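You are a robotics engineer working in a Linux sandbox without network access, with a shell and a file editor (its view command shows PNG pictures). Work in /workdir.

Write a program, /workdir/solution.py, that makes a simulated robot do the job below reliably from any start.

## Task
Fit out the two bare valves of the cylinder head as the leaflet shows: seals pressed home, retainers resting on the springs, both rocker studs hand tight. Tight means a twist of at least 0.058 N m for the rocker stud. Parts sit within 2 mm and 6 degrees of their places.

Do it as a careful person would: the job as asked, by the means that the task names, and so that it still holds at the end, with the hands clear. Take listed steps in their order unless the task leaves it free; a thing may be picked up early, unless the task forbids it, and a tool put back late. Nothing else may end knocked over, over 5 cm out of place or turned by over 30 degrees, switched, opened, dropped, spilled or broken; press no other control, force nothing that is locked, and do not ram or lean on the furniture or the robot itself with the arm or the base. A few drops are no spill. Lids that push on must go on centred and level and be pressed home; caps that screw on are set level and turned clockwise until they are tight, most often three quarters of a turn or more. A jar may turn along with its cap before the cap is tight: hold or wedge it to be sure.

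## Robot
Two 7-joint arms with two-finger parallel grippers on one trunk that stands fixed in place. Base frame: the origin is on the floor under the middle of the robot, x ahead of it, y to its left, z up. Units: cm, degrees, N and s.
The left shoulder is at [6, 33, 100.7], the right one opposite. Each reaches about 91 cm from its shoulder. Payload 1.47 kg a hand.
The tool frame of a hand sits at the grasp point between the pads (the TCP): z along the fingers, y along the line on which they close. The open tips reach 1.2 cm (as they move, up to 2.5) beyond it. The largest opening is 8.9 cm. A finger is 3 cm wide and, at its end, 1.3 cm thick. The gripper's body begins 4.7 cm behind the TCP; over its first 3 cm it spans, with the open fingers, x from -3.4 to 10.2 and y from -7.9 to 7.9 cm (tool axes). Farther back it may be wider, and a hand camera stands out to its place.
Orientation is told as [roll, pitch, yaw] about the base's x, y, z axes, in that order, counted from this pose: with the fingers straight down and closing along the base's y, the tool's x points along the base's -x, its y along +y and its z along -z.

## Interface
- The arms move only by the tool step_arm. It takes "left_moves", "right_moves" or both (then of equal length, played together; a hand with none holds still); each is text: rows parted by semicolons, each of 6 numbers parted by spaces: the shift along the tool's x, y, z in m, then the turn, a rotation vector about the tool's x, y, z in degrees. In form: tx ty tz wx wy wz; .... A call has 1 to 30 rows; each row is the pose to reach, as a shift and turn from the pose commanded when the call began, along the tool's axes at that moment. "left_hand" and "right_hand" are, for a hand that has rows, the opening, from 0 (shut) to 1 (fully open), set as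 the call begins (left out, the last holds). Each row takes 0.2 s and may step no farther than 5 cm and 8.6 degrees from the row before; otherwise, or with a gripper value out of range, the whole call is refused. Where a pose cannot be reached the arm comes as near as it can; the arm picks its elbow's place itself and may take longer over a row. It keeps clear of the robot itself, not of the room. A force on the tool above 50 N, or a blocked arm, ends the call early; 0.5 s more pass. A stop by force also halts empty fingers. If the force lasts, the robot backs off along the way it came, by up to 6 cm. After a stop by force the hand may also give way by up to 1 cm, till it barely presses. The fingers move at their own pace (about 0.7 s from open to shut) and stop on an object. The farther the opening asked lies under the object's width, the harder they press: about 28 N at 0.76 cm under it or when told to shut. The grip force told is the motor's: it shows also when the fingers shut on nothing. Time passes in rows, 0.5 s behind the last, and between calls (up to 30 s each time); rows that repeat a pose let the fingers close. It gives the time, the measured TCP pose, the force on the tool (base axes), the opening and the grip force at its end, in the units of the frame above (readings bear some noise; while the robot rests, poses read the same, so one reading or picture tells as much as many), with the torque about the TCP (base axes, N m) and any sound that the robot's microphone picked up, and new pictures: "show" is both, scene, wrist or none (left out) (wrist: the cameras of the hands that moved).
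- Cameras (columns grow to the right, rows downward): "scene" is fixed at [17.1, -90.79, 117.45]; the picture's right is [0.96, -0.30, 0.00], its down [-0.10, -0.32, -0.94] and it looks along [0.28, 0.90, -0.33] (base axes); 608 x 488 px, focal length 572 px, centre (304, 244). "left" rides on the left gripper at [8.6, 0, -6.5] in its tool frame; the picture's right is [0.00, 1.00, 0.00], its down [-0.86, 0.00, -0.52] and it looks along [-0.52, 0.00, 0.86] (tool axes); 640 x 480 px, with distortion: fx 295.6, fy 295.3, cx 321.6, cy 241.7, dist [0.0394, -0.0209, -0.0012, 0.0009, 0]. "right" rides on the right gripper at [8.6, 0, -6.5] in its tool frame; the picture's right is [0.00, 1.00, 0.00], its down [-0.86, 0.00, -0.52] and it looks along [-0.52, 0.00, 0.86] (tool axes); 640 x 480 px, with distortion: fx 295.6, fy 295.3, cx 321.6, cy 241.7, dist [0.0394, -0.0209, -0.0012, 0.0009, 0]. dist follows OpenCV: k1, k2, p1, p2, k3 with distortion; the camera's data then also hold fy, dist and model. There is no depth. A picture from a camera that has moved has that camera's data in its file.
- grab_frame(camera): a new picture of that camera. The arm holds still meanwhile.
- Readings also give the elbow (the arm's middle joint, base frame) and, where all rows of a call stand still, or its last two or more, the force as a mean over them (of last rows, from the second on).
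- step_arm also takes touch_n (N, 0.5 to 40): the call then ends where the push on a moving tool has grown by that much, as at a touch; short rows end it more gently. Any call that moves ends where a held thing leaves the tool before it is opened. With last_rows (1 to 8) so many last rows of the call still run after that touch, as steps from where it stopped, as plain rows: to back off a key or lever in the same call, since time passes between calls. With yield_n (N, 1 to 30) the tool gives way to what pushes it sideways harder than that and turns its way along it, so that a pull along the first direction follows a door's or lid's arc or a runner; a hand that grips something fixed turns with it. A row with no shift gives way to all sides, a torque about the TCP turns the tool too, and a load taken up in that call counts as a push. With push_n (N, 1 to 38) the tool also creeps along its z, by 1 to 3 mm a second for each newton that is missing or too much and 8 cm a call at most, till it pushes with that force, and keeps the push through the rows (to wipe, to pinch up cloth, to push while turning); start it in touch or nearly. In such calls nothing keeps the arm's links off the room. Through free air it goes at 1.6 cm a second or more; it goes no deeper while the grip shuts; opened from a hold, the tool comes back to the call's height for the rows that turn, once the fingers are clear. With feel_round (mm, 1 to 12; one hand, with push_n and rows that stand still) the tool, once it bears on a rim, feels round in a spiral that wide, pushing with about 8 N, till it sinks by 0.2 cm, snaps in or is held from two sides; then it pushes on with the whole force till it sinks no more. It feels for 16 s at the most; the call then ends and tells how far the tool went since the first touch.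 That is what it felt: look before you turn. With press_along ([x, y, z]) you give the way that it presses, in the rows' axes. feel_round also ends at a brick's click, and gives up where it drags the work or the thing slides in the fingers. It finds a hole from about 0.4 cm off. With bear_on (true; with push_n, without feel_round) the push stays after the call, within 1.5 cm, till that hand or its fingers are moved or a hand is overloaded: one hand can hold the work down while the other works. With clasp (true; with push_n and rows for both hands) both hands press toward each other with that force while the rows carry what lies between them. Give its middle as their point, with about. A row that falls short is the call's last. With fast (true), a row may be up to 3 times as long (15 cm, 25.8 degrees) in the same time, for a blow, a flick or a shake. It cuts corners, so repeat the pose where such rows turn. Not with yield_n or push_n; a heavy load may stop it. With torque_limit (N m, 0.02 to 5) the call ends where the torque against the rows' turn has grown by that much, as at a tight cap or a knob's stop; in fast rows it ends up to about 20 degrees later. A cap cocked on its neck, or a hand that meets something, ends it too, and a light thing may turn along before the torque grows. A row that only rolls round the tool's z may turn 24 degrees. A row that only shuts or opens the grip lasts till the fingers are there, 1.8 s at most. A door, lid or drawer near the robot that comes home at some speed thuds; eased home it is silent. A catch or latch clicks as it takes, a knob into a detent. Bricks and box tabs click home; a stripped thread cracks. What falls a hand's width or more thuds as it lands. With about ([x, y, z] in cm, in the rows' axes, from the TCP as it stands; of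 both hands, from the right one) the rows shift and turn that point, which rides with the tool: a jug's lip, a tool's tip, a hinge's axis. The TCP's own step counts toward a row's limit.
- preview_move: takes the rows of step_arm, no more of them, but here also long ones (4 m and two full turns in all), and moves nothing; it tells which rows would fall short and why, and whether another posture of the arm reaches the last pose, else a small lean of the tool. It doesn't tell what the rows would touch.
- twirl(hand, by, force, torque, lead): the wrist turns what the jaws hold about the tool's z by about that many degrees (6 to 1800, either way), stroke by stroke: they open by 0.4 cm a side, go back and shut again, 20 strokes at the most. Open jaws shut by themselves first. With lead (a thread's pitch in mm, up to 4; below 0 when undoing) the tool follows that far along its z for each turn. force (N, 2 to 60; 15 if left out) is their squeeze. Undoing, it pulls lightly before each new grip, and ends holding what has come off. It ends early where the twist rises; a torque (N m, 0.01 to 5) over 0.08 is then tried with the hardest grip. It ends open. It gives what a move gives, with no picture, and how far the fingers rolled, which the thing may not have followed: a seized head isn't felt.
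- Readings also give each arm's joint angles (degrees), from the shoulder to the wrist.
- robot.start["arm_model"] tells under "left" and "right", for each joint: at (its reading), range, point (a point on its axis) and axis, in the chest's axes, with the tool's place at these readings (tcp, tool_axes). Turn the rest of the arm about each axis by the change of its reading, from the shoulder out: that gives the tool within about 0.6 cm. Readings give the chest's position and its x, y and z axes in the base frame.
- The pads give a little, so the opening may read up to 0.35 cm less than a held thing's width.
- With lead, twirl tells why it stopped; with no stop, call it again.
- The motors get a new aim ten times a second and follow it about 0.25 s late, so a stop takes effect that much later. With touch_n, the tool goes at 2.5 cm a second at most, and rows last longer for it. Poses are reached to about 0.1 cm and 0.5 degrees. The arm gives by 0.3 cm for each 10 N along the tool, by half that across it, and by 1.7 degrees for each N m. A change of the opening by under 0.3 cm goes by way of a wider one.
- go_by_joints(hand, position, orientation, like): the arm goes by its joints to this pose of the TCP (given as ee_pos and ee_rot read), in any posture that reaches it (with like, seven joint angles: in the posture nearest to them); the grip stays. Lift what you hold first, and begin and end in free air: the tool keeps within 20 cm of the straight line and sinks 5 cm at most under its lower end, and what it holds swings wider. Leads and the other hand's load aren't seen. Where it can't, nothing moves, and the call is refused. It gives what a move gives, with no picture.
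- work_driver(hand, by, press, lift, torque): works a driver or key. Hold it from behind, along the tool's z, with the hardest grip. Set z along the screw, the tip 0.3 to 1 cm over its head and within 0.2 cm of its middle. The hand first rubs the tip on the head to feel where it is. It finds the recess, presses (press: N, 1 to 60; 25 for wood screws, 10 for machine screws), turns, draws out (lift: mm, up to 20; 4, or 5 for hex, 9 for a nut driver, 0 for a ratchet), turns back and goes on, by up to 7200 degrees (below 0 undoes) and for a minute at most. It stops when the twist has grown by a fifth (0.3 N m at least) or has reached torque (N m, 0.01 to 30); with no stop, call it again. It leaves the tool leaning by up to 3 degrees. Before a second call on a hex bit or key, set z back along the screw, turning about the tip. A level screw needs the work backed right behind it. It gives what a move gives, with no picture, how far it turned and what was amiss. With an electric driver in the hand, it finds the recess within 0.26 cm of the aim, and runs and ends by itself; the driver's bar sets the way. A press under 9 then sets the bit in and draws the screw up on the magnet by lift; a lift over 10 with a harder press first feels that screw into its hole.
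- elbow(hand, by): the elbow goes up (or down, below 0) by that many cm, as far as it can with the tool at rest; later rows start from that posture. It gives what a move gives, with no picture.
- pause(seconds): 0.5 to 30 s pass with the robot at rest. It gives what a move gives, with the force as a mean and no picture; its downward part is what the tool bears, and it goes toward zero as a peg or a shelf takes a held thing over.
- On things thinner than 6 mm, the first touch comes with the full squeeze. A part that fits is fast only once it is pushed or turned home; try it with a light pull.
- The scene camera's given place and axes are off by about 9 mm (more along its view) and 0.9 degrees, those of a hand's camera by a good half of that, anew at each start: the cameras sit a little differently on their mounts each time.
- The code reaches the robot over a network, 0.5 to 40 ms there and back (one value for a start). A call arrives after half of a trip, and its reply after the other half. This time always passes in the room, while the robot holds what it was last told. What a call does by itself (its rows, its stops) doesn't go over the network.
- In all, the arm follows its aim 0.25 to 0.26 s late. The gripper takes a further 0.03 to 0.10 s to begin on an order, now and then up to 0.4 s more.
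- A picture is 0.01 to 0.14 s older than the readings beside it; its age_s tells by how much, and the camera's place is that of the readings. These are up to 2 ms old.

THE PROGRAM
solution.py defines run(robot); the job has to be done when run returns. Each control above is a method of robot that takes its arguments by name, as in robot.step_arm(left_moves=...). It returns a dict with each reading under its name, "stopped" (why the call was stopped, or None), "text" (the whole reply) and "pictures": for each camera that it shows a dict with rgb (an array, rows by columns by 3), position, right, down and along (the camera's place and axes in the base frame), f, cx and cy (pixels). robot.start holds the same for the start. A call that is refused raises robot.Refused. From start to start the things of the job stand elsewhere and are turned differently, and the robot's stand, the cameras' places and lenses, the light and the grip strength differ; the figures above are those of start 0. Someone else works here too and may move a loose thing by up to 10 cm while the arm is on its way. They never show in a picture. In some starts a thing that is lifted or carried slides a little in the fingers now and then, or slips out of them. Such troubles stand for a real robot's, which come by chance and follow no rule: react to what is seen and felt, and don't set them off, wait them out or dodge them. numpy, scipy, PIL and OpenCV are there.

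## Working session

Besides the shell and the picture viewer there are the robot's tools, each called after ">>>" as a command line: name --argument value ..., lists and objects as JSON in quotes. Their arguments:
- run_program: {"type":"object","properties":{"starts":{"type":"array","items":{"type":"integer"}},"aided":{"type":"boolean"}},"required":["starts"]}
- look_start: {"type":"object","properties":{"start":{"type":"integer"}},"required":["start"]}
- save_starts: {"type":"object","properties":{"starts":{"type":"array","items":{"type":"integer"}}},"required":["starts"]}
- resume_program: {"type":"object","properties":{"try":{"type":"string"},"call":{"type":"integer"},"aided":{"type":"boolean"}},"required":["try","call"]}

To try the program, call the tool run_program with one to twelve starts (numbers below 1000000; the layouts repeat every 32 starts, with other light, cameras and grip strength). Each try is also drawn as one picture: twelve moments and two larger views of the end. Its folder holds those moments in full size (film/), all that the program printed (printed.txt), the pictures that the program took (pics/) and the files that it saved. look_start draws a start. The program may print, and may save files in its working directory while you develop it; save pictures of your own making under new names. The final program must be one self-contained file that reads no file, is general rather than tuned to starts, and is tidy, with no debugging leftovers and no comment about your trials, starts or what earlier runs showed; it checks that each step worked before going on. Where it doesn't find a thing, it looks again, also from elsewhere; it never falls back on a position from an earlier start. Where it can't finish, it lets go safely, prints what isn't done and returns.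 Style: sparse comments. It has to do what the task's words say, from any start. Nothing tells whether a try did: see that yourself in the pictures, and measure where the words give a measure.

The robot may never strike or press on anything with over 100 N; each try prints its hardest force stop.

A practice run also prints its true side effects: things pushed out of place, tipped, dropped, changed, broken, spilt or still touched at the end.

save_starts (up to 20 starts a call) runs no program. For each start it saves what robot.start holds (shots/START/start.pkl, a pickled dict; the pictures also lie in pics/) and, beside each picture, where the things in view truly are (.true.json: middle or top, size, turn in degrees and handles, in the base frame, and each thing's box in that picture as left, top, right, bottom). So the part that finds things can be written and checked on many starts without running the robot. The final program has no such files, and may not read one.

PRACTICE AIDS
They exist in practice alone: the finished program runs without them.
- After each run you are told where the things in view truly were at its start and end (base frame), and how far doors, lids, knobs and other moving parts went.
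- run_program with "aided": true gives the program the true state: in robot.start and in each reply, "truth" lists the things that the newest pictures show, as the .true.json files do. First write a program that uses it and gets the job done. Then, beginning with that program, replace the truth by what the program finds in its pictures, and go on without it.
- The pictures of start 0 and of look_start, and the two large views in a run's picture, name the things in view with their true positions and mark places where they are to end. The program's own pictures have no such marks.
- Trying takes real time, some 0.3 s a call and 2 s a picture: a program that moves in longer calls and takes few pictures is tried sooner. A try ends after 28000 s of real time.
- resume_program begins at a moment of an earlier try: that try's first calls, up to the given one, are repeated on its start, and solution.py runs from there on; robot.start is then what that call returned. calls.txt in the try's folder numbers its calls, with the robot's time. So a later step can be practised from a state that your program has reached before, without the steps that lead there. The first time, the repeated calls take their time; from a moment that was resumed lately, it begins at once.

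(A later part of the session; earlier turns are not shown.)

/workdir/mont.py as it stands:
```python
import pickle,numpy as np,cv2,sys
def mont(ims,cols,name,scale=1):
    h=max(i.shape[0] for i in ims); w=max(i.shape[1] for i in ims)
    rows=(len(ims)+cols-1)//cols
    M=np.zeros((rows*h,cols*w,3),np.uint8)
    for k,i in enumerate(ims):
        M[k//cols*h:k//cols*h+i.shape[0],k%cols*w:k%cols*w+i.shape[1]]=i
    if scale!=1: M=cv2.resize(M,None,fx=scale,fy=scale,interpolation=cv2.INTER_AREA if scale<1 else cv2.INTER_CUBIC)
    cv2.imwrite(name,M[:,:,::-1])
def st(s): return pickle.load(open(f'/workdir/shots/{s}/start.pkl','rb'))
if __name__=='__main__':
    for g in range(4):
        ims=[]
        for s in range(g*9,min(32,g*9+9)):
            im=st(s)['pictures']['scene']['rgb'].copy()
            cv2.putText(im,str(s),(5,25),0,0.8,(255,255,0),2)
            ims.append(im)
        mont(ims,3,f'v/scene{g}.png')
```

View /workdir/v/scene0.png

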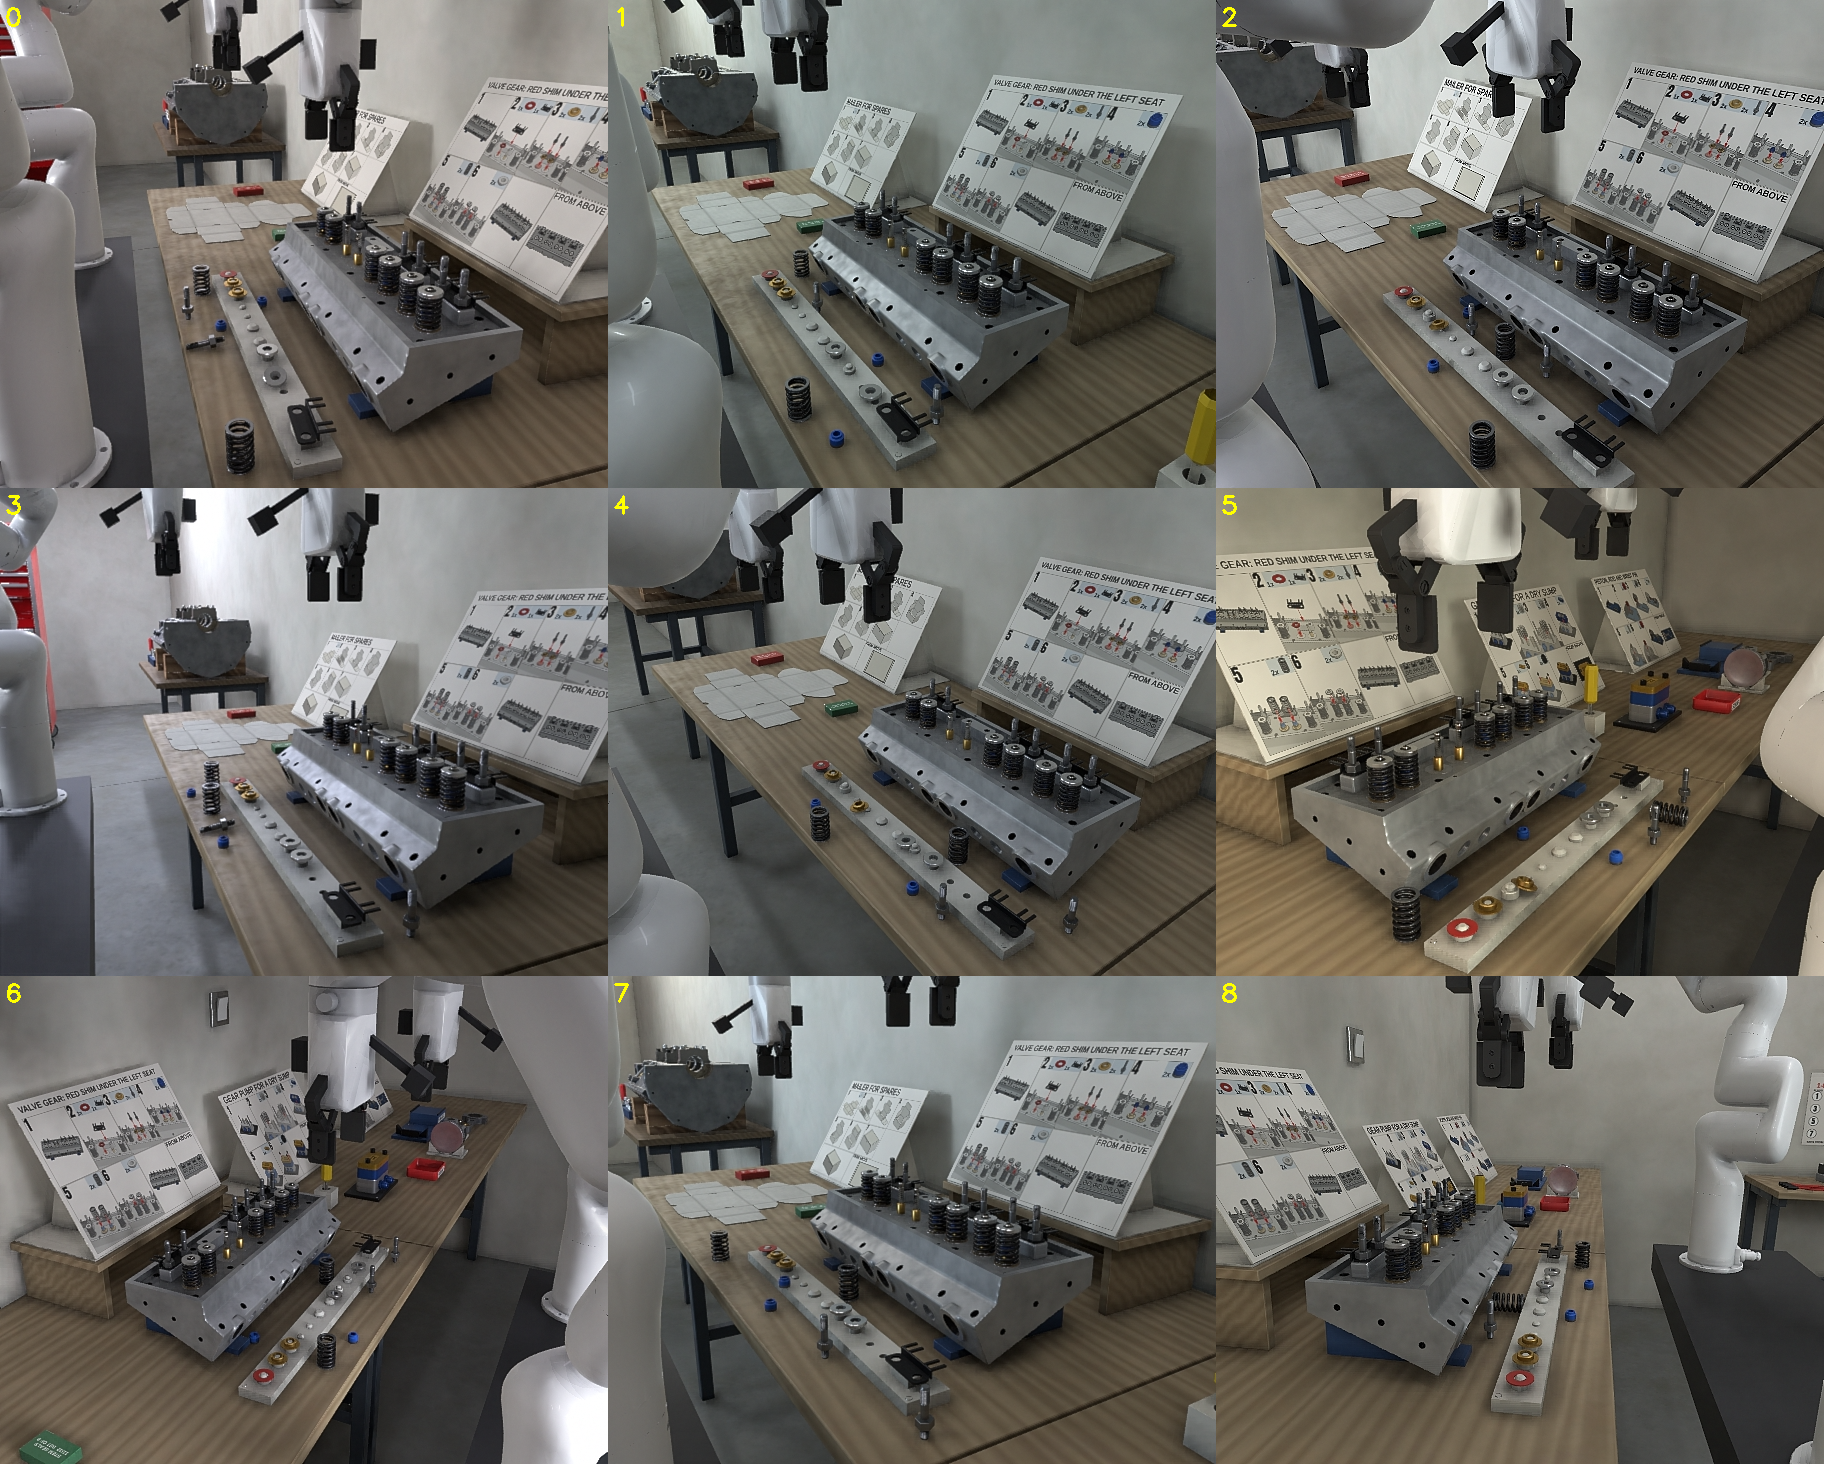

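View /workdir/v/scene1.png

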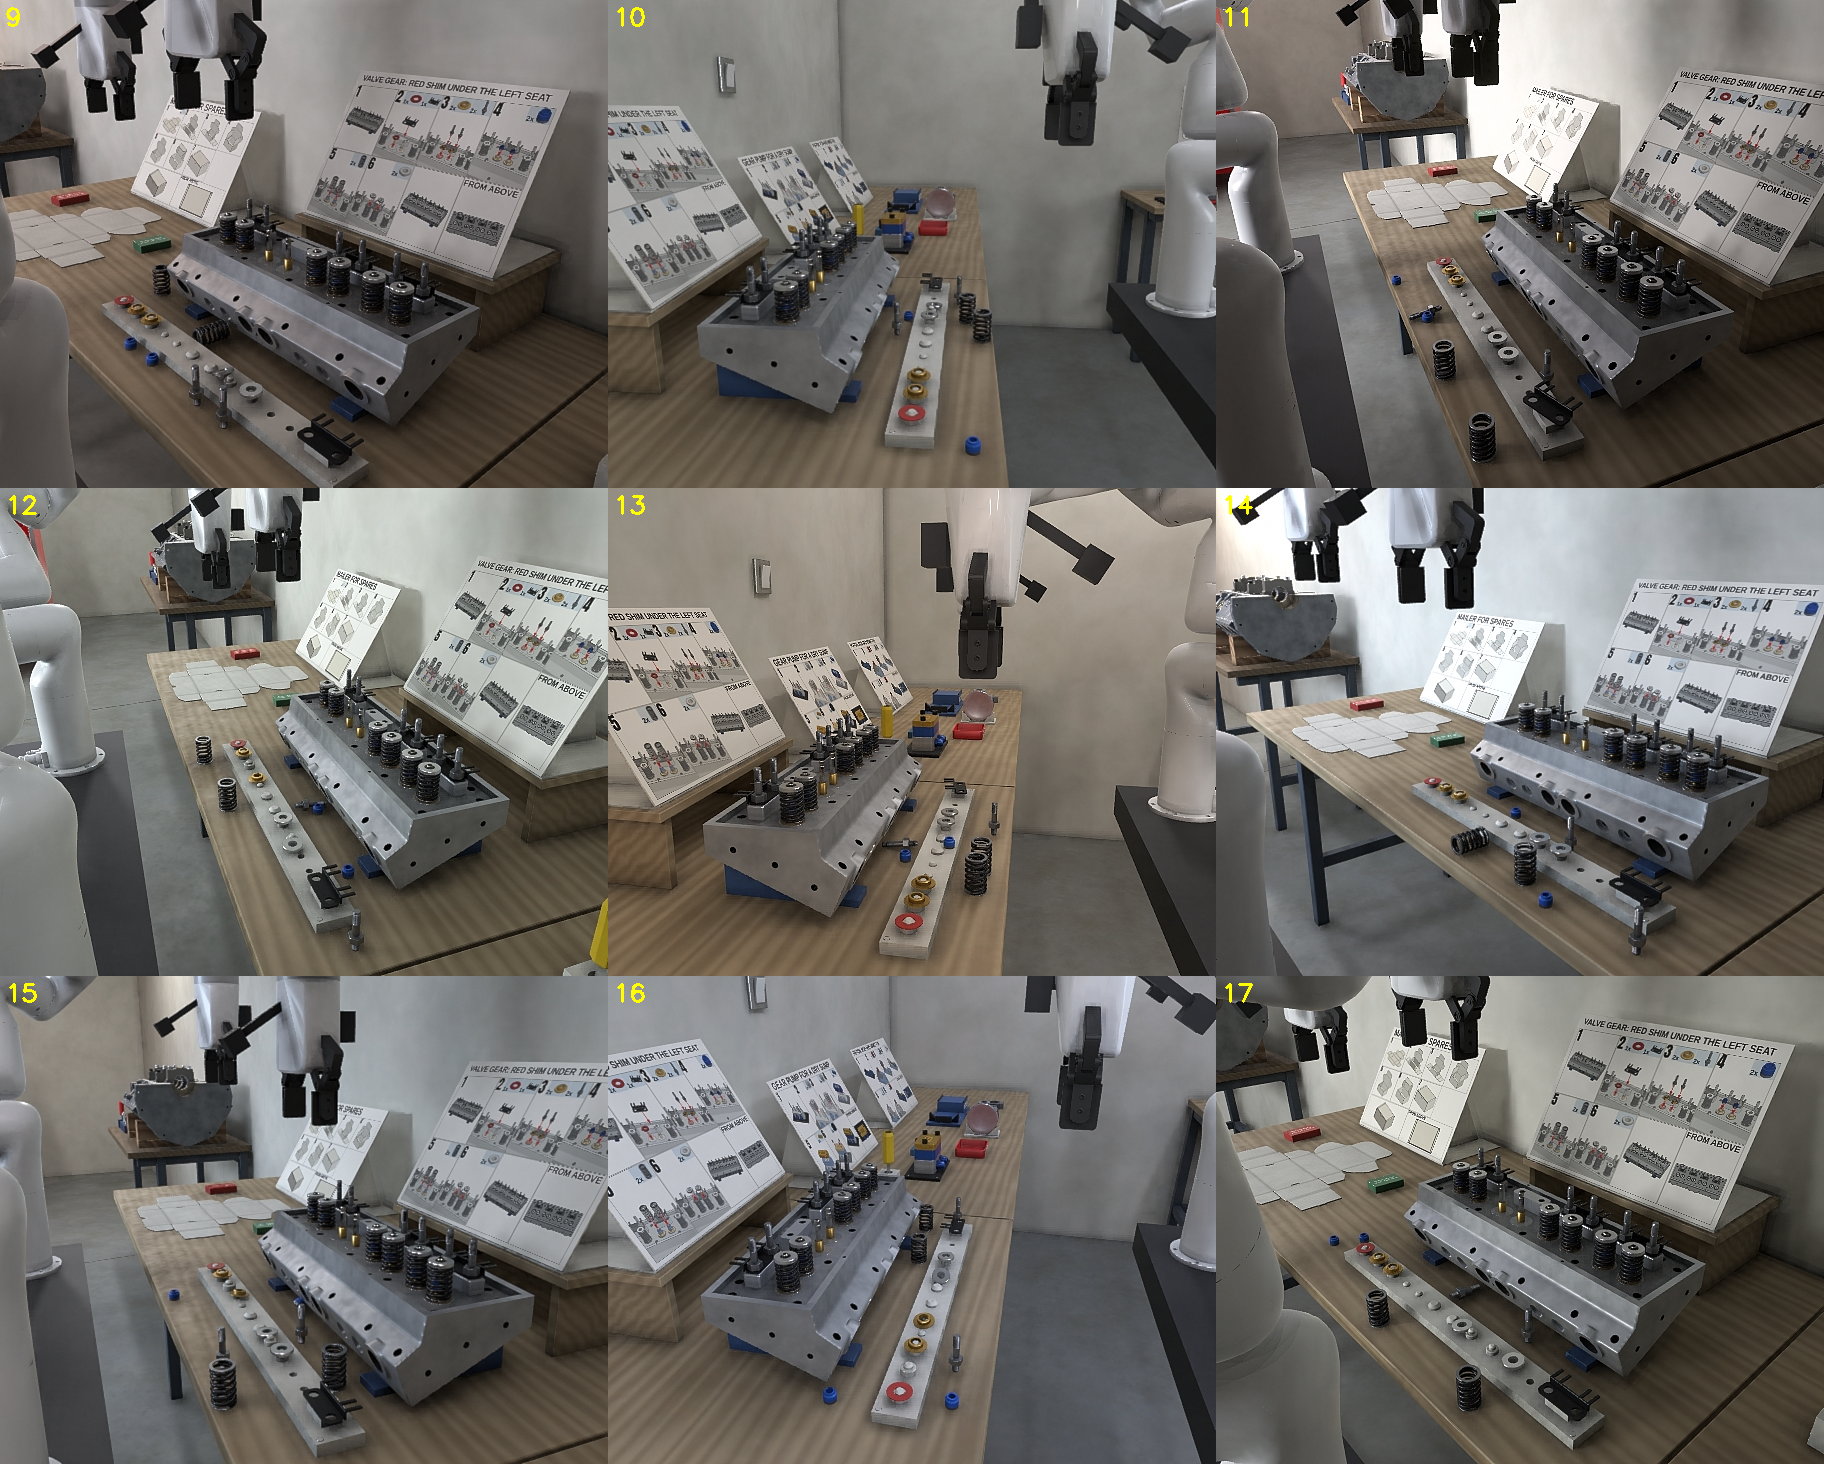

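View /workdir/v/scene2.png

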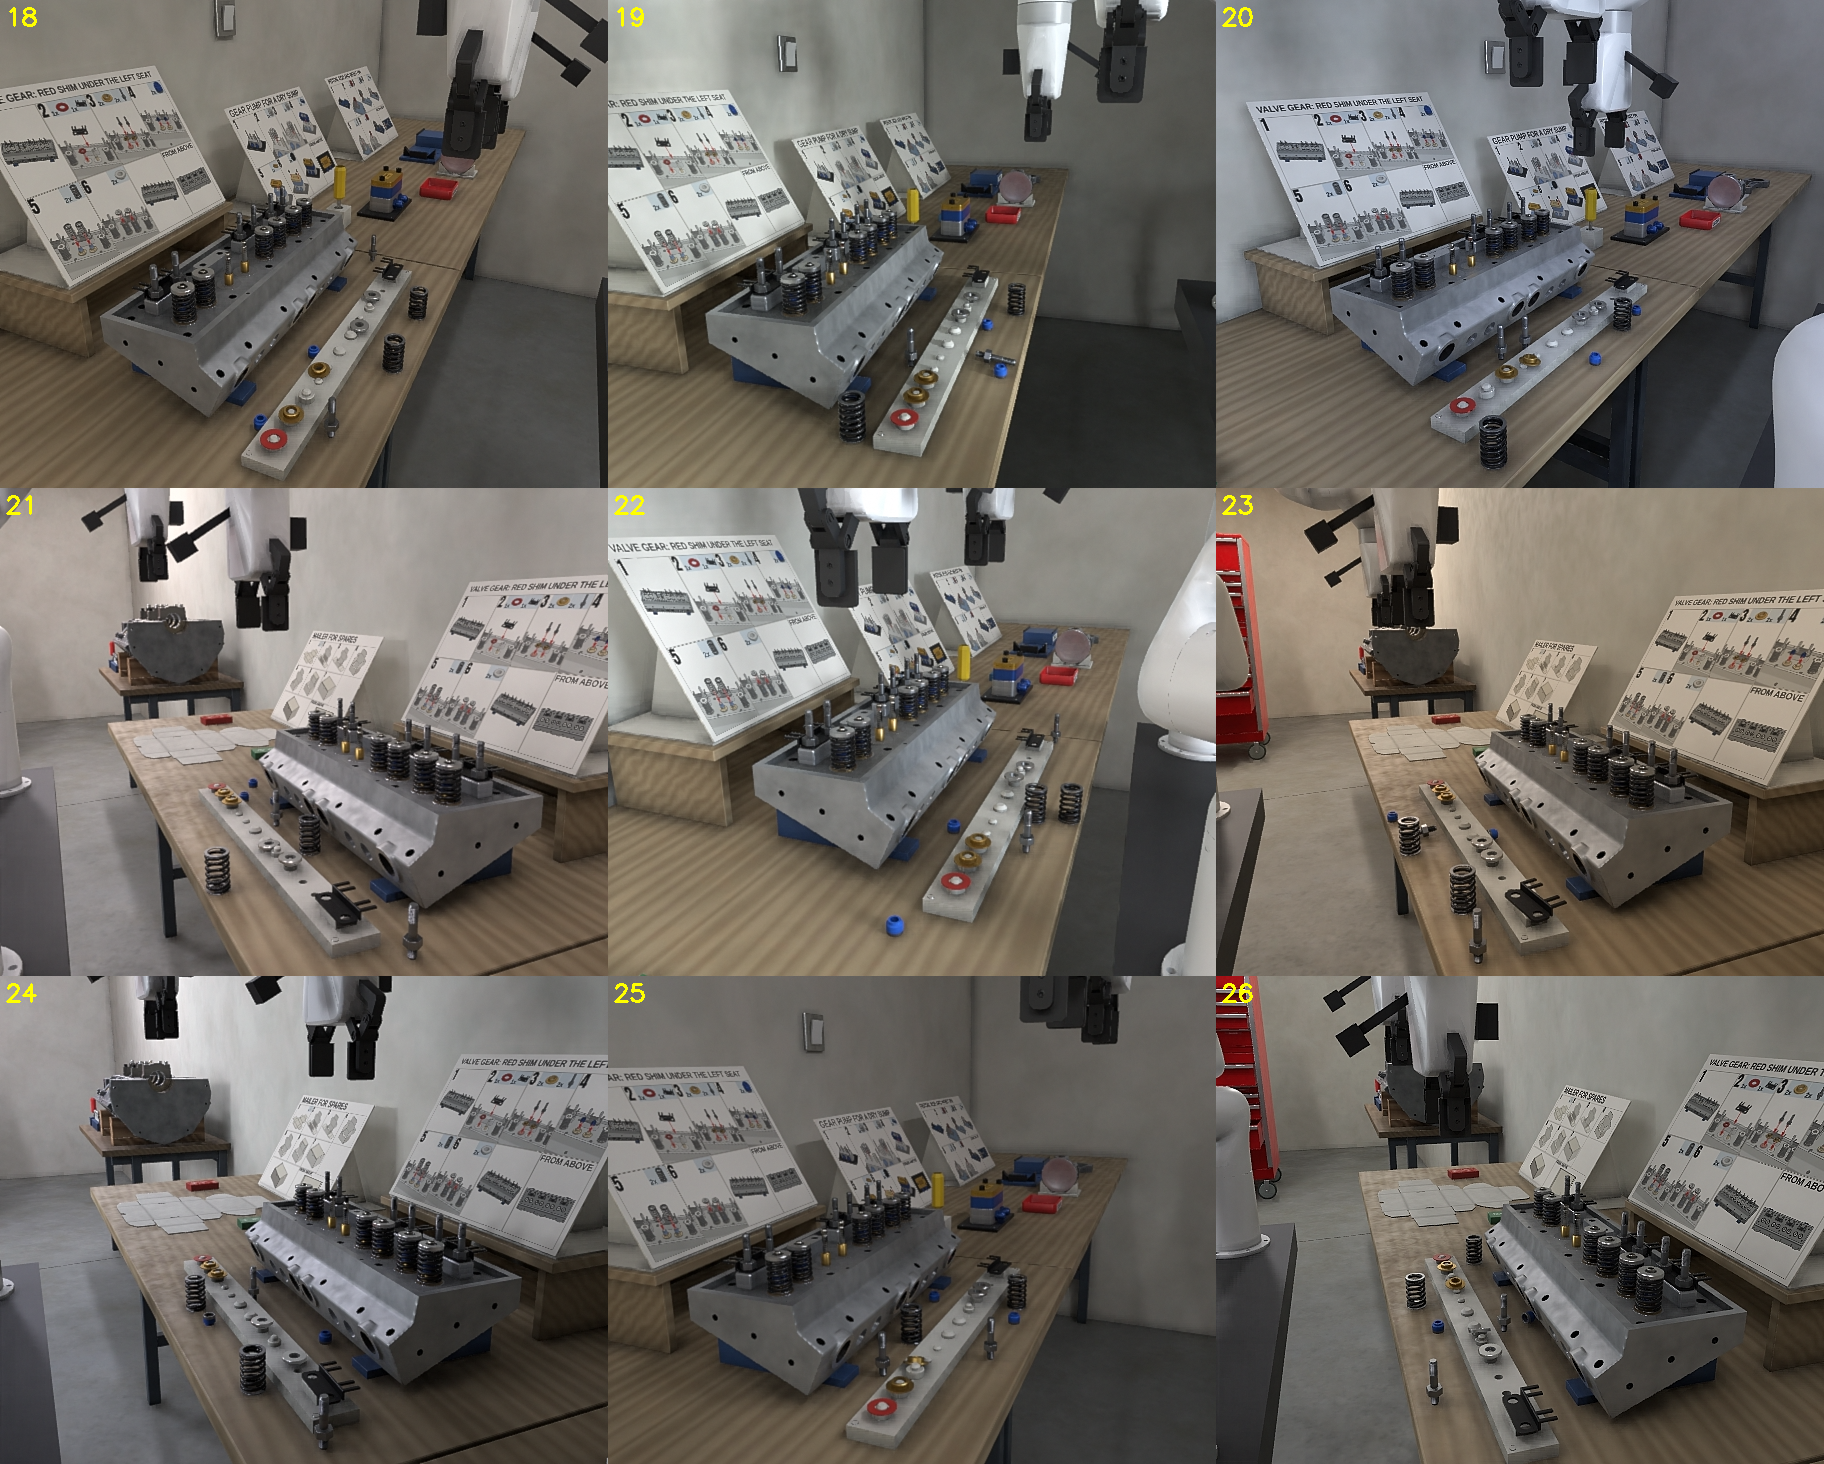

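```bash
cd /workdir; python3 -c "
import json,glob
from mont import *
ab={'black guide plate':'P','black valve spring':'Sp','blue stem seal':'Sl','brass spring seat':'Se','red spring shim':'Sh','rocker stud':'St','silver spring retainer':'R','valve gear leaflet':'Lf'}
for s in range(32):
    d=st(s)
    T={}
    for c in ['scene','left','right']:
        for t in json.load(open(f'shots/{s}/pics/000_{c}.true.json'))['things']:
            T[(t['name'],tuple(t['centre']))]=t
    o=[]
    for k in sorted(T):
        t=T[k]
        if k[0] not in ab: continue
        a=ab[k[0]]
        o.append('%s(%g,%g,%g%s%s)'%(a,*t['centre'],' y%d'%t['yaw'] if a in('P','Sh','Lf') or t['tilt'] else '',' T%d'%t['tilt'] if t['tilt'] else ''))
    print(s,' '.join(o))
"
```

```text
0 P(34.3,-36.4,76.4 y-95) Sp(25.8,-37.6,75.5) Sp(28.2,10.6,75.5) Sl(29.1,-5.1,73.7) Sl(37.7,2,73.7) Se(33.5,2.6,76) Se(33.5,7.2,76) Sh(33.5,12,75.7 y90) St(24.4,0.4,75.9) St(25.8,-10.2,73.8 y89 T96) R(33,-25.2,75.4 y93 T25) R(33.5,-18.9,75.8) Lf(78.5,-13.2,98.3 y-90)
1 P(34.3,-17.2,76.4 y-90) Sp(24.8,-6.5,75.5) Sp(40.6,33.7,75.5) Sl(26.8,-13.8,73.7) Sl(39,-1.9,73.7) Se(33.5,22.6,76) Se(33.5,27.2,76) Sh(33.5,32,75.7 y90) St(37.4,17.6,75.9) St(39.2,-17.3,75.9) R(33.5,1.1,75.8) R(33.6,-9.9,75.1)
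2 P(44.7,-25.9,76.4 y-87) Sp(34.1,-17.7,75.5) Sp(49,-1.8,75.5) Sl(38.1,1.8,73.7) Sl(50.4,11.4,73.7) Se(43.5,9.4,75.3 y95 T12) Se(43.5,17.2,76) Sh(43.5,22,75.7 y90) St(48,6.2,75.9) St(50.7,-9.9,75.9) R(43.5,-13.5,75.8) R(43.5,-8.9,75.8) Lf(89.5,-3,98.3 y-90)
3 P(44.3,-22.2,76.4 y-90) Sp(36.7,19.1,75.5) Sp(39.6,32.8,75.5) Sl(34.6,28.6,73.7) Sl(35.5,4.5,73.7) Se(43.5,17.6,76) Se(43.5,22.2,76) Sh(43.5,27,75.7 y90) St(35.9,10.7,73.8 y101 T96) St(50.1,-26,75.9) R(43.5,-8.5,75.8) R(43.5,-3.9,75.8) Lf(89,1,98.3 y-89)
4 P(49.3,-28,76.4 y-87) Sp(39.2,4.7,75.5) Sp(54.1,-12.7,75.5) Sl(42.5,12.9,73.7) Sl(43.8,-14.8,73.7) Se(47.5,6.2,75.3 y99 T10) Se(48.5,17.2,76) Sh(48.5,22,75.7 y90) St(44,-21.3,75.9) St(56.4,-33.1,75.9) R(48.2,-6.9,75.1 y86 T4) R(48.5,-13.5,75.8)
5 P(44.7,-16.3,76.4 y-91) Sp(35.4,-9.4,74.5 y93 T90) Sp(50.3,33.1,75.5) Sl(37.3,5.9,73.7) Sl(51.4,6.6,73.7) Se(42.7,20.5,75.6 y85 T22) Se(43.5,27.2,76) Sh(43.5,32,75.7 y90) St(35,-1.8,75.9) St(36,-18,75.9) R(43.5,-3.5,75.8) R(43.5,1.1,75.8)
6 P(49.5,-38.1,76.4 y-92) Sp(42.3,1.7,75.5) Sp(53.2,-24.1,75.5) Sl(40.7,-6.5,73.7) Sl(56.2,1,73.7) Se(48.5,2.6,76) Se(48.5,7.2,76) Sh(48.5,12,75.7 y90) St(43.4,-38.8,75.9) St(43.6,-24.1,75.9) R(48.3,-29.5,75.1) R(48.3,-16.3,75.2 y92 T6)
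7 P(39.3,-17.2,76.4 y-90) Sp(31.6,38,75.5) Sp(44.1,10.4,75.5) Sl(32.2,12.2,73.7) Sl(35.8,16.1,75.3) Se(38.5,22.6,76) Se(38.5,27.2,76) Sh(38.5,32,75.7 y90) St(33.4,-5.2,75.9) St(35.4,-25.6,75.9) R(38.5,-3.5,75.8) R(38.5,1.1,75.8)
8 P(39.3,-28,76.4 y-90) Sp(32.6,-29.1,75.5) Sp(44,-3,74.5 y89 T90) Sl(31,-16.3,73.7) Sl(33.7,-1.5,73.7) Se(38.5,12.6,76) Se(38.5,17.2,76) Sh(38.5,22,75.7 y90) St(37.9,-36,75.9) St(44.9,7.1,75.9) R(38,-18,75.1) R(38.5,-8.9,75.8)
9 P(39.3,-32.2,76.4 y-90) Sp(44.3,-0.4,74.6 y-93 T90) Sp(47.6,20.6,75.5) Sl(34,6.1,73.7) Sl(34.3,-0.1,73.7) Se(38.5,7.6,76) Se(38.5,12.2,76) Sh(38.5,17,75.7 y90) St(33.8,-19.1,75.9) St(33.8,-12.9,75.9) R(38.5,-18.5,75.8) R(38.6,-12.2,75.4 y96 T26)
10 P(54.3,-37.2,76.4 y-90) Sp(44.4,-16.1,75.5) Sp(46.9,-24,75.5) Sl(46.2,14.9,73.7) Sl(57.7,-23.7,73.7) Se(53.5,2.6,76) Se(53.5,7.2,76) Sh(53.5,12,75.7 y90) St(48.6,-32.9,75.9) St(59,-16.8,75.9) R(53.1,-25.4,75.1 y92 T4) R(53.5,-18.9,75.8)
11 P(39.6,-31,76.4 y-69) Sp(29.6,-32.5,75.5) Sp(29.6,-15.6,75.5) Sl(28.6,16.3,73.7) Sl(30.9,0.2,73.7) Se(38.5,7.6,76) Se(38.5,12.2,76) Sh(38.5,17,75.7 y90) St(30.8,1.7,73.8 y103 T96) St(42.3,-23.9,75.9) R(38.5,-18.5,75.8) R(38.5,-13.9,75.8)
12 P(39.3,-22.2,76.4 y-90) Sp(31.3,26.5,75.5) Sp(31.9,7.2,75.5) Sl(44.1,-17.2,73.7) Sl(46.1,0.2,73.7) Se(38.5,11.8,75.5) Se(38.5,22.2,76) Sh(38.5,27,75.7 y90) St(39.3,-30.4,75.9) St(45.4,2,73.8 y89 T96) R(37.9,-10.4,75.1 y88 T4) R(38.5,-3.9,75.8)
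13 P(49.3,-32.4,76.4 y-80) Sp(41.6,-2.3,75.5) Sp(41.9,3.2,75.5) Sl(47,-6.9,75.3) Sl(53.5,-4.2,73.7) Se(48.5,7.6,76) Se(48.5,12.2,76) Sh(48.5,17,75.7 y90) St(40.6,-17,75.9) St(55.3,-8.3,73.8 y103 T96) R(48.5,-18.5,75.8) R(48.5,-13.9,75.8)
14 P(54.3,-32.2,76.4 y-90) Sp(46.6,-5.8,74.5 y-90 T90) Sp(47.5,-17.9,75.5) Sl(45.8,-24.2,73.7) Sl(59.4,-0.7,73.7) Se(53.5,7.6,76) Se(53.5,12.2,76) Sh(53.5,17,75.7 y90) St(47.4,-37.9,75.9) St(58,-15.8,75.9) R(53.5,-18.5,75.8) R(53.5,-13.9,75.8)
15 P(39.3,-32.2,76.4 y-90) Sp(29.5,-23,75.5) Sp(43.2,-24.5,75.5) Sl(29.7,10.9,73.7) Sl(47.7,-1.4,74.1 y-66 T62) Se(38.5,12.2,76) Se(39.3,4,75.3 y91 T12) Sh(38.5,17,75.7 y90) St(31.5,-14.9,75.9) St(43.7,-12.3,75.9) R(38.5,-18.5,75.8) R(38.7,-11.8,75.1 y90 T4) Lf(83.1,-8.4,98.3 y-90)
16 P(54.3,-32.2,76.4 y-90) Sp(59.2,-21.5,75.5) Sp(60.6,-35.7,75.5) Sl(47.2,15.1,73.7) Sl(62.5,17.6,73.7) Se(53.5,7.6,76) Se(53.7,0.7,75.3 y83 T12) Sh(53.5,17,75.7 y90) St(47.7,8.5,75.9) St(54.5,-40.4,75.9) R(53.3,-12.2,75.4 y85 T28) R(53.5,-18.5,75.8)
17 P(39.3,-32.2,76.4 y-90) Sp(31.2,-0.1,75.5) Sp(31.3,-22.5,75.5) Sl(36.9,26.5,73.7) Sl(41.6,23.6,73.7) Se(38.5,7.6,76) Se(38.5,12.2,76) Sh(38.5,17,75.7 y90) St(45,-18.9,75.9) St(45.2,-3.5,73.8 y-81 T96) R(38.3,-11.8,75.1 y95 T4) R(38.9,-22.4,75.1)
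18 P(54.3,-27.2,76.4 y-90) Sp(45.6,-1.5,75.5) Sp(46.1,-18,75.5) Sl(57.4,18.3,73.7) Sl(57.6,0.9,73.7) Se(53.5,17.2,76) Se(54.4,6.4,75.3 y87 T10) Sh(53.5,22,75.7 y90) St(48.5,15.8,75.9) St(60.4,-36,75.9) R(53,-6.9,75.1 y90 T4) R(54.3,-17.5,75.1)
19 P(54.4,-32.9,76.4 y-90) Sp(45.5,-23.5,75.5) Sp(59.5,18.3,75.5) Sl(44.9,-0.4,73.7) Sl(49.3,-15.4,73.7) Se(53.5,7.6,76) Se(53.5,12.2,76) Sh(53.5,17,75.7 y90) St(46.1,-4,73.8 y88 T96) St(57.9,0.2,75.9) R(53.5,-23.7,75.1) R(53.5,-13.9,75.8)
20 P(49.3,-32.2,76.4 y-90) Sp(41,20.4,75.5) Sp(43.2,-19.2,75.5) Sl(41.5,-5.8,73.7) Sl(43.4,-25.7,73.7) Se(48.3,2,75.3 y106 T11) Se(48.5,7.6,76) Sh(48.5,17,75.7 y90) St(52.9,-3.4,75.9) St(54.2,1.3,75.9) R(48.5,-13.9,75.8) R(48.8,-20.9,75.1)
21 P(44.3,-37.2,76.4 y-90) Sp(34.3,-22,75.5) Sp(49.5,-16.1,75.5) Sl(47.9,9.7,73.7) Sl(52,16.9,73.7) Se(43.5,2.6,76) Se(43.5,7.2,76) Sh(43.5,12,75.7 y90) St(48.1,-44.6,75.9) St(48.7,-4.6,75.9) R(43.1,-16.7,75.1 y94 T4) R(43.5,-23.5,75.8)
22 P(34.3,-22.2,76.4 y-90) Sp(24.2,2,75.5) Sp(28.8,3.7,75.5) Sl(37.8,34.3,73.7) Sl(38.6,11.2,73.7) Se(33.5,17.6,76) Se(33.5,22.2,76) Sh(33.5,27,75.7 y90) St(28.2,13.3,75.9) St(30.9,-30.5,75.9) R(33.1,-10.9,75.1) R(33.5,-3.9,75.8) Lf(79.1,0.5,98.3 y-89)
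23 P(49.2,-16.7,76.4 y-80) Sp(39.3,8.1,75.5) Sp(42.6,-10.2,75.5) Sl(38.6,21.7,73.7) Sl(52.3,7.8,73.9 y-89 T90) Se(48.5,22.6,76) Se(48.5,27.2,76) Sh(48.5,32,75.7 y90) St(41.3,-20.6,75.9) St(41.5,13.2,73.8 y79 T96) R(48.5,-3.5,75.8) R(48.5,1.1,75.8)
24 P(44.5,-17.8,76.4 y-92) Sp(38.1,-10.3,75.5) Sp(38.1,16.2,75.5) Sl(38.4,9.7,73.7 y-136 T180) Sl(51.4,-2.6,73.7) Se(43.5,22.6,76) Se(43.5,27.2,76) Sh(43.5,32,75.7 y90) St(40.7,-24.1,75.9) St(47.3,15.3,75.9) R(43.5,1.1,75.8) R(43.9,-9.1,75.1) Lf(88.9,6,98.3 y-90)
25 P(54.4,-37,76.4 y-95) Sp(48,-27.2,75.5) Sp(59.1,-9.6,75.5) Sl(46.9,-20.8,73.7) Sl(61.4,-24.9,73.7) Se(53.5,7.2,76) Se(54.3,0.5,75.5 y89 T21) Sh(53.5,12,75.7 y90) St(47,-8,75.9) St(58.5,1.2,75.9) R(53.5,-23.5,75.8) R(54.3,-28.4,75.1)
26 P(44.3,-37.2,76.4 y-90) Sp(36.9,-1.2,75.5) Sp(50.1,14.4,75.5) Sl(38.8,-10.7,73.7) Sl(52.6,-11.9,73.9 y-69 T90) Se(43.5,7.2,76) Se(43.6,0,75.7 y87 T9) Sh(43.5,12,75.7 y90) St(35.3,-28.5,75.9) St(48.2,-13.4,75.9) R(43.5,-23.5,75.8) R(43.6,-17.2,75.4 y87 T26)
27 P(54.5,-21.8,76.4 y-95) Sp(46.4,-12.9,75.5) Sp(47.8,24.7,75.5) Sl(44.2,12.4,73.7) Sl(48.2,-7.2,73.7) Se(53.5,17.6,76) Se(53.5,22.2,76) Sh(53.5,27,75.7 y90) St(58.7,-8.5,75.9) St(65.5,-28.5,75.9) R(53.5,-10.3,75.4 y99 T24) R(53.5,-3.9,75.8)
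28 P(39.7,-27.8,76.4 y-89) Sp(32.2,18,75.5) Sp(38.6,-18.5,77.1) Sl(28.6,11.1,73.7) Sl(29,22.9,73.7) Se(38.5,12.6,76) Se(38.5,17.2,76) Sh(38.5,22,75.7 y90) St(29.6,-5.8,75.9) St(32.8,-26.1,75.9) R(38.5,-13.5,75.8) R(38.8,-7.2,75.4 y93 T26)
29 P(39.3,-32.2,76.4 y-90) Sp(39.8,-40.3,75.5) Sp(43.2,24.1,75.5) Sl(31.4,20.5,73.7) Sl(39.8,2.7,75.3) Se(38.5,7.6,76) Se(38.5,12.2,76) Sh(38.5,17,75.7 y90) St(31.4,-9.9,75.9) St(45.3,-36.2,75.9) R(37.9,-23.2,75.1) R(38.6,-2.5,75.2 y89 T6)
30 P(54.3,-27.2,76.4 y-90) Sp(45.2,1.7,75.5) Sp(45.7,11.5,75.5) Sl(53.6,-18.2,75.3) Sl(61.4,3.6,73.7) Se(53.5,17.2,76) Se(53.6,6.3,75.3 y102 T11) Sh(53.5,22,75.7 y90) St(47.7,-4.9,75.9) St(58.3,-12.5,75.9) R(53.5,-13.5,75.8) R(53.5,-8.9,75.8)
31 P(34.5,-31,76.4 y-70) Sp(26.6,-20.7,75.5) Sp(39.7,-0.8,74.5 y-88 T90) Sl(37.9,-26.2,73.9 y60 T90) Sl(38,-22.3,73.7) Se(33.5,12.2,76) Se(34.2,5.4,75.6 y97 T24) Sh(33.5,17,75.7 y90) St(27.2,-11.6,75.9) St(28.1,-41.5,75.9) R(33.5,-18.5,75.8) R(33.5,-11.3,75.2 y84 T6) Lf(78.9,-9,98.3 y-90)
```

```bash
cd /workdir; which gcc g++ cc clang tcc rustc go; python3 -c "
import pkgutil
print(sorted(m.name for m in pkgutil.iter_modules() if 'site-packages' in str(m.module_finder)))"; lscpu | egrep 'Model name|Flags' | cut -c1-900; df -h /workdir /tmp | cat
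cat > solution.py <<'E'
import numpy as np, pickle, os, time, json
from scipy.spatial.transform import Rotation as Rot
R0=np.diag([-1.,1,-1])
def rpy(r,p,y): return Rot.from_euler('xyz',[r,p,y],degrees=True).as_matrix()@R0
class Arm:
    def __init__(s,robot,side):
        s.r=robot;s.side=side
        s.p=np.array(robot.start[side+'_ee_pos']);s.R=rpy(*robot.start[side+'_ee_rot'])
    def go(s,p,R,hand=None,**kw):
        p=np.array(p,float)
        d=s.R.T@(p-s.p); w=Rot.from_matrix(s.R.T@R).as_rotvec(degrees=True)
        n=int(max(1,np.ceil(np.linalg.norm(d)/4),np.ceil(np.linalg.norm(w)/8)))
        rows=['%.5f %.5f %.5f %.3f %.3f %.3f'%(*(d*k/n/100),*(w*k/n)) for k in list(range(1,n+1))+[n]]
        a={s.side+'_moves':';'.join(rows)}
        if hand is not None:a[s.side+'_hand']=hand
        o=s.r.step_arm(**a,**kw)
        s.p=p;s.R=R
        print(np.round(p,2),o[s.side+'_ee_pos'],o[s.side+'_ee_rot'],o['stopped'],o['t'],o[s.side+'_joint angles'])
        return o
def run(robot):
    print(os.getcwd(), list(robot.start.keys()))
    print(robot.start.get('arm_model'))
    print(robot.start.get('truth'))
    L=Arm(robot,'left');R=Arm(robot,'right')
    t=time.time()
    L.go([35,35,114],rpy(0,0,0))
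    R.go([42,-13,112],rpy(0,0,0))
    o=R.go([57,-13,110],rpy(0,-30,0),show='wrist')
    print(o['text']); print({k:v for k,v in o.items() if k not in('text','pictures')})
    R.go([62,-3,112],rpy(0,-30,0),show='wrist')
    R.go([62,-21,112],rpy(0,-30,0),show='wrist')
    R.go([62,-3,103],rpy(0,-30,0),show='wrist')
    R.go([56,-7,100],rpy(0,0,0),show='wrist')
    R.go([56,-7,100],rpy(0,25,0),show='wrist')
    R.go([56,-7,100],rpy(0,25,0),hand=0.4,show='wrist')
    R.go([56,-7,100],rpy(0,25,0),hand=0.0,show='both')
    print(time.time()-t)
E
```

```text
['OpenGL', 'PIL', 'absl', 'etils', 'fsspec', 'glfw', 'importlib_resources', 'mujoco', 'numpy', 'scipy', 'typing_extensions', 'zipp']
Filesystem      Size  Used Avail Use% Mounted on
/dev/vda        252G  1.5G   80G   2% /
/dev/vda        252G  1.5G   80G   2% /which: no gcc in (/usr/local/sbin:/usr/local/bin:/usr/sbin:/usr/bin:/sbin:/bin)
which: no g++ in (/usr/local/sbin:/usr/local/bin:/usr/sbin:/usr/bin:/sbin:/bin)
which: no cc in (/usr/local/sbin:/usr/local/bin:/usr/sbin:/usr/bin:/sbin:/bin)
which: no clang in (/usr/local/sbin:/usr/local/bin:/usr/sbin:/usr/bin:/sbin:/bin)
which: no tcc in (/usr/local/sbin:/usr/local/bin:/usr/sbin:/usr/bin:/sbin:/bin)
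which: no rustc in (/usr/local/sbin:/usr/local/bin:/usr/sbin:/usr/bin:/sbin:/bin)
which: no go in (/usr/local/sbin:/usr/local/bin:/usr/sbin:/usr/bin:/sbin:/bin)
bash: lscpu: command not found
```

>>> run_program --starts '[0]' --aided true

```text
start 0: the program ran to its end; ended at 16 s after 10 calls; force stops 0; side effects: none; picture: runs/004_start0/film.png
truly, at the start (base frame, cm): brass spring seat middle [33.5, 7.2, 76.0], turned 90.0 degrees; black valve spring middle [28.2, 10.6, 75.5], turned -177.0 degrees; silver spring retainer middle [33.5, -18.9, 75.8], turned 90.0 degrees; brass spring seat middle [33.5, 2.6, 76.0], turned 90.0 degrees; black valve spring middle [25.8, -37.6, 75.5], turned -132.0 degrees; silver spring retainer middle [33.0, -25.2, 75.4], turned 93.0 degrees; red spring shim middle [33.5, 12.0, 75.7], turned 90.0 degrees; black guide plate middle [34.3, -36.4, 76.4], turned -95.0 degrees; blue stem seal middle [37.7, 2.0, 73.7], turned -147.0 degrees; rocker stud middle [24.4, 0.4, 75.9], turned 8.0 degrees; blue stem seal middle [29.1, -5.1, 73.7], turned 124.0 degrees; rocker stud middle [25.8, -10.2, 73.8], turned 89.0 degrees; valve gear leaflet middle [78.5, -13.2, 98.3], turned -90.0 degrees
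truly, at the end (base frame, cm): brass spring seat middle [33.5, 7.2, 76.0], turned 90.0 degrees; black valve spring middle [28.2, 10.6, 75.5], turned -177.0 degrees; silver spring retainer middle [33.5, -18.9, 75.8], turned 90.0 degrees; brass spring seat middle [33.5, 2.6, 76.0], turned 90.0 degrees; black valve spring middle [25.8, -37.6, 75.5], turned -132.0 degrees; silver spring retainer middle [33.0, -25.2, 75.4], turned 93.0 degrees; red spring shim middle [33.5, 12.0, 75.7], turned 90.0 degrees; black guide plate middle [34.3, -36.4, 76.4], turned -95.0 degrees; blue stem seal middle [37.7, 2.0, 73.7], turned -147.0 degrees; rocker stud middle [24.4, 0.4, 75.9], turned 8.0 degrees; blue stem seal middle [29.1, -5.1, 73.7], turned 124.0 degrees; rocker stud middle [25.8, -10.2, 73.8], turned 89.0 degrees; valve gear leaflet middle [78.5, -13.2, 98.3], turned -90.0 degrees; white mailer right inner wall middle [37.5, 41.6, 73.1], turned to -0.0 degrees (shut 90.0, open 0.0); white mailer right wall top middle [37.5, 45.0, 73.1], turned to -0.0 degrees (shut 90.0, open 0.0); white mailer right outer wall middle [37.5, 48.5, 73.1], turned to -0.0 degrees (shut 90.0, open 0.0)
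truly, parts that move: white mailer right inner wall turns from 90 (shut) to 0 (open) degrees: -0 at the start, -0 to -0 on the way, -0 at the end; white mailer right wall top turns from 90 (shut) to 0 (open) degrees: -0 at the start, -0 to -0 on the way, -0 at the end; white mailer right outer wall turns from 90 (shut) to 0 (open) degrees: -0 at the start, -0 to -0 on the way, -0 at the end
'silver spring retainer', 'centre': [33.0, -25.2, 75.4], 'size': [3.1, 3.1, 1.0], 'yaw': 93.0, 'tilt': 25, 'foot_top_z': [74.2, 76.6]}, {'name': 'red spring shim', 'centre': [33.5, 12.0, 75.7], 'size': [3.3, 3.3, 0.2], 'yaw': 90.0, 'tilt': 0, 'foot_top_z': [75.6, 75.7]}, {'name': 'black guide plate', 'centre': [34.3, -36.4, 76.4], 'size': [7.0, 4.4, 1.2], 'yaw': -95.0, 'tilt': 0, 'foot_top_z': [75.8, 77.0]}, {'name': 'blue stem seal', 'centre': [37.7, 2.0, 73.7], 'size': [1.8, 1.8, 1.5], 'yaw': -147.0, 'tilt': 0, 'foot_top_z': [73.0, 74.5]}, {'name': 'rocker stud', 'centre': [24.4, 0.4, 75.9], 'size': [2.0, 1.7, 5.9], 'yaw': 8.0, 'tilt': 0, 'foot_top_z': [73.0, 78.9]}, {'name': 'blue stem seal', 'centre': [29.1, -5.1, 73.7], 'size': [1.8, 1.8, 1.5], 'yaw': 124.0, 'tilt': 0, 'foot_top_z': [73.0, 74.5]}, {'name': 'rocker stud', 'centre': [25.8, -10.2, 73.8], 'size': [2.0, 1.7, 5.9], 'yaw': 89.0, 'tilt': 96, 'foot_top_z': [72.6, 75.0]}, {'name': 'valve gear leaflet', 'centre': [78.5, -13.2, 98.3], 'size': [42.0, 19.3, 26.5], 'yaw': -90.0, 'tilt': 0, 'foot_top_z': [85.0, 111.5]}, {'name': 'white mailer right inner wall', 'centre': [37.5, 41.6, 73.1], 'handles': [[37.5, 39.3, 73.1]], 'moves': 'turns', 'axis': [-1.0, 0.0, 0.0], 'pivot': [37.5, 44.7, 73.1], 'now': -0.0, 'shut_open': [90.0, 0.0]}, {'name': 'white mailer right wall top', 'centre': [37.5, 45.0, 73.1], 'moves': 'turns', 'axis':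 [-1.0, 0.0, 0.0], 'pivot': [37.5, 45.4, 73.1], 'now': -0.0, 'shut_open': [90.0, 0.0]}, {'name': 'white mailer right outer wall', 'centre': [37.5, 48.5, 73.1], 'moves': 'turns', 'axis': [-1.0, 0.0, 0.0], 'pivot': [37.5, 51.7, 73.1], 'now': -0.0, 'shut_open': [90.0, 0.0]}]}
[ 62.  -3. 112.] [61.88, -3.16, 111.94] [-0.2, -30.1, 0.0] None 6.2 [78.3, 16.5, -53.3, 89.3, -1.6, 54.1, -149.9]
[ 62. -21. 112.] [61.97, -21.08, 111.88] [-0.2, -30.1, 0.0] None 8.0 [79.6, -7.6, -61.6, 106.7, -20.1, 49.2, -154.0]
[ 62.  -3. 103.] [62.17, -2.87, 103.06] [-0.2, -30.0, 0.0] None 10.1 [79.0, 20.0, -53.3, 100.7, 1.3, 40.7, -149.6]
[ 56.  -7. 100.] [55.98, -7.04, 100.02] [0.0, 0.2, 0.0] None 11.7 [63.5, 22.5, -44.5, 89.2, 16.1, 75.0, -163.1]
[ 56.  -7. 100.] [56.06, -7.1, 99.84] [-0.2, 25.0, 0.1] None 13.2 [37.2, 48.8, -34.7, 43.8, 31.7, 117.0, -164.6]
[ 56.  -7. 100.] [55.98, -7.17, 99.96] [-0.3, 25.1, -0.2] None 14.6 [37.0, 48.8, -34.6, 43.7, 31.7, 117.0, -164.3]
[ 56.  -7. 100.] [55.98, -7.18, 99.96] [-0.3, 25.1, -0.2] None 15.7 [37.0, 48.8, -34.6, 43.7, 31.7, 117.0, -164.3]
24.428914546966553
```

```bash
cd /workdir; python3 -c "
from mont import *
P='runs/004_start0/pics/'
r=lambda n:cv2.imread(P+n+'_right.png')[:,:,::-1]
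mont([r(n)[::-1,::-1] for n in ['003','004','006','007']],2,'v/a.png',1.5)
mont([r(n) for n in ['008','010','011','012']],2,'v/b.png',1.3)
"
```

```text
(no output)
```

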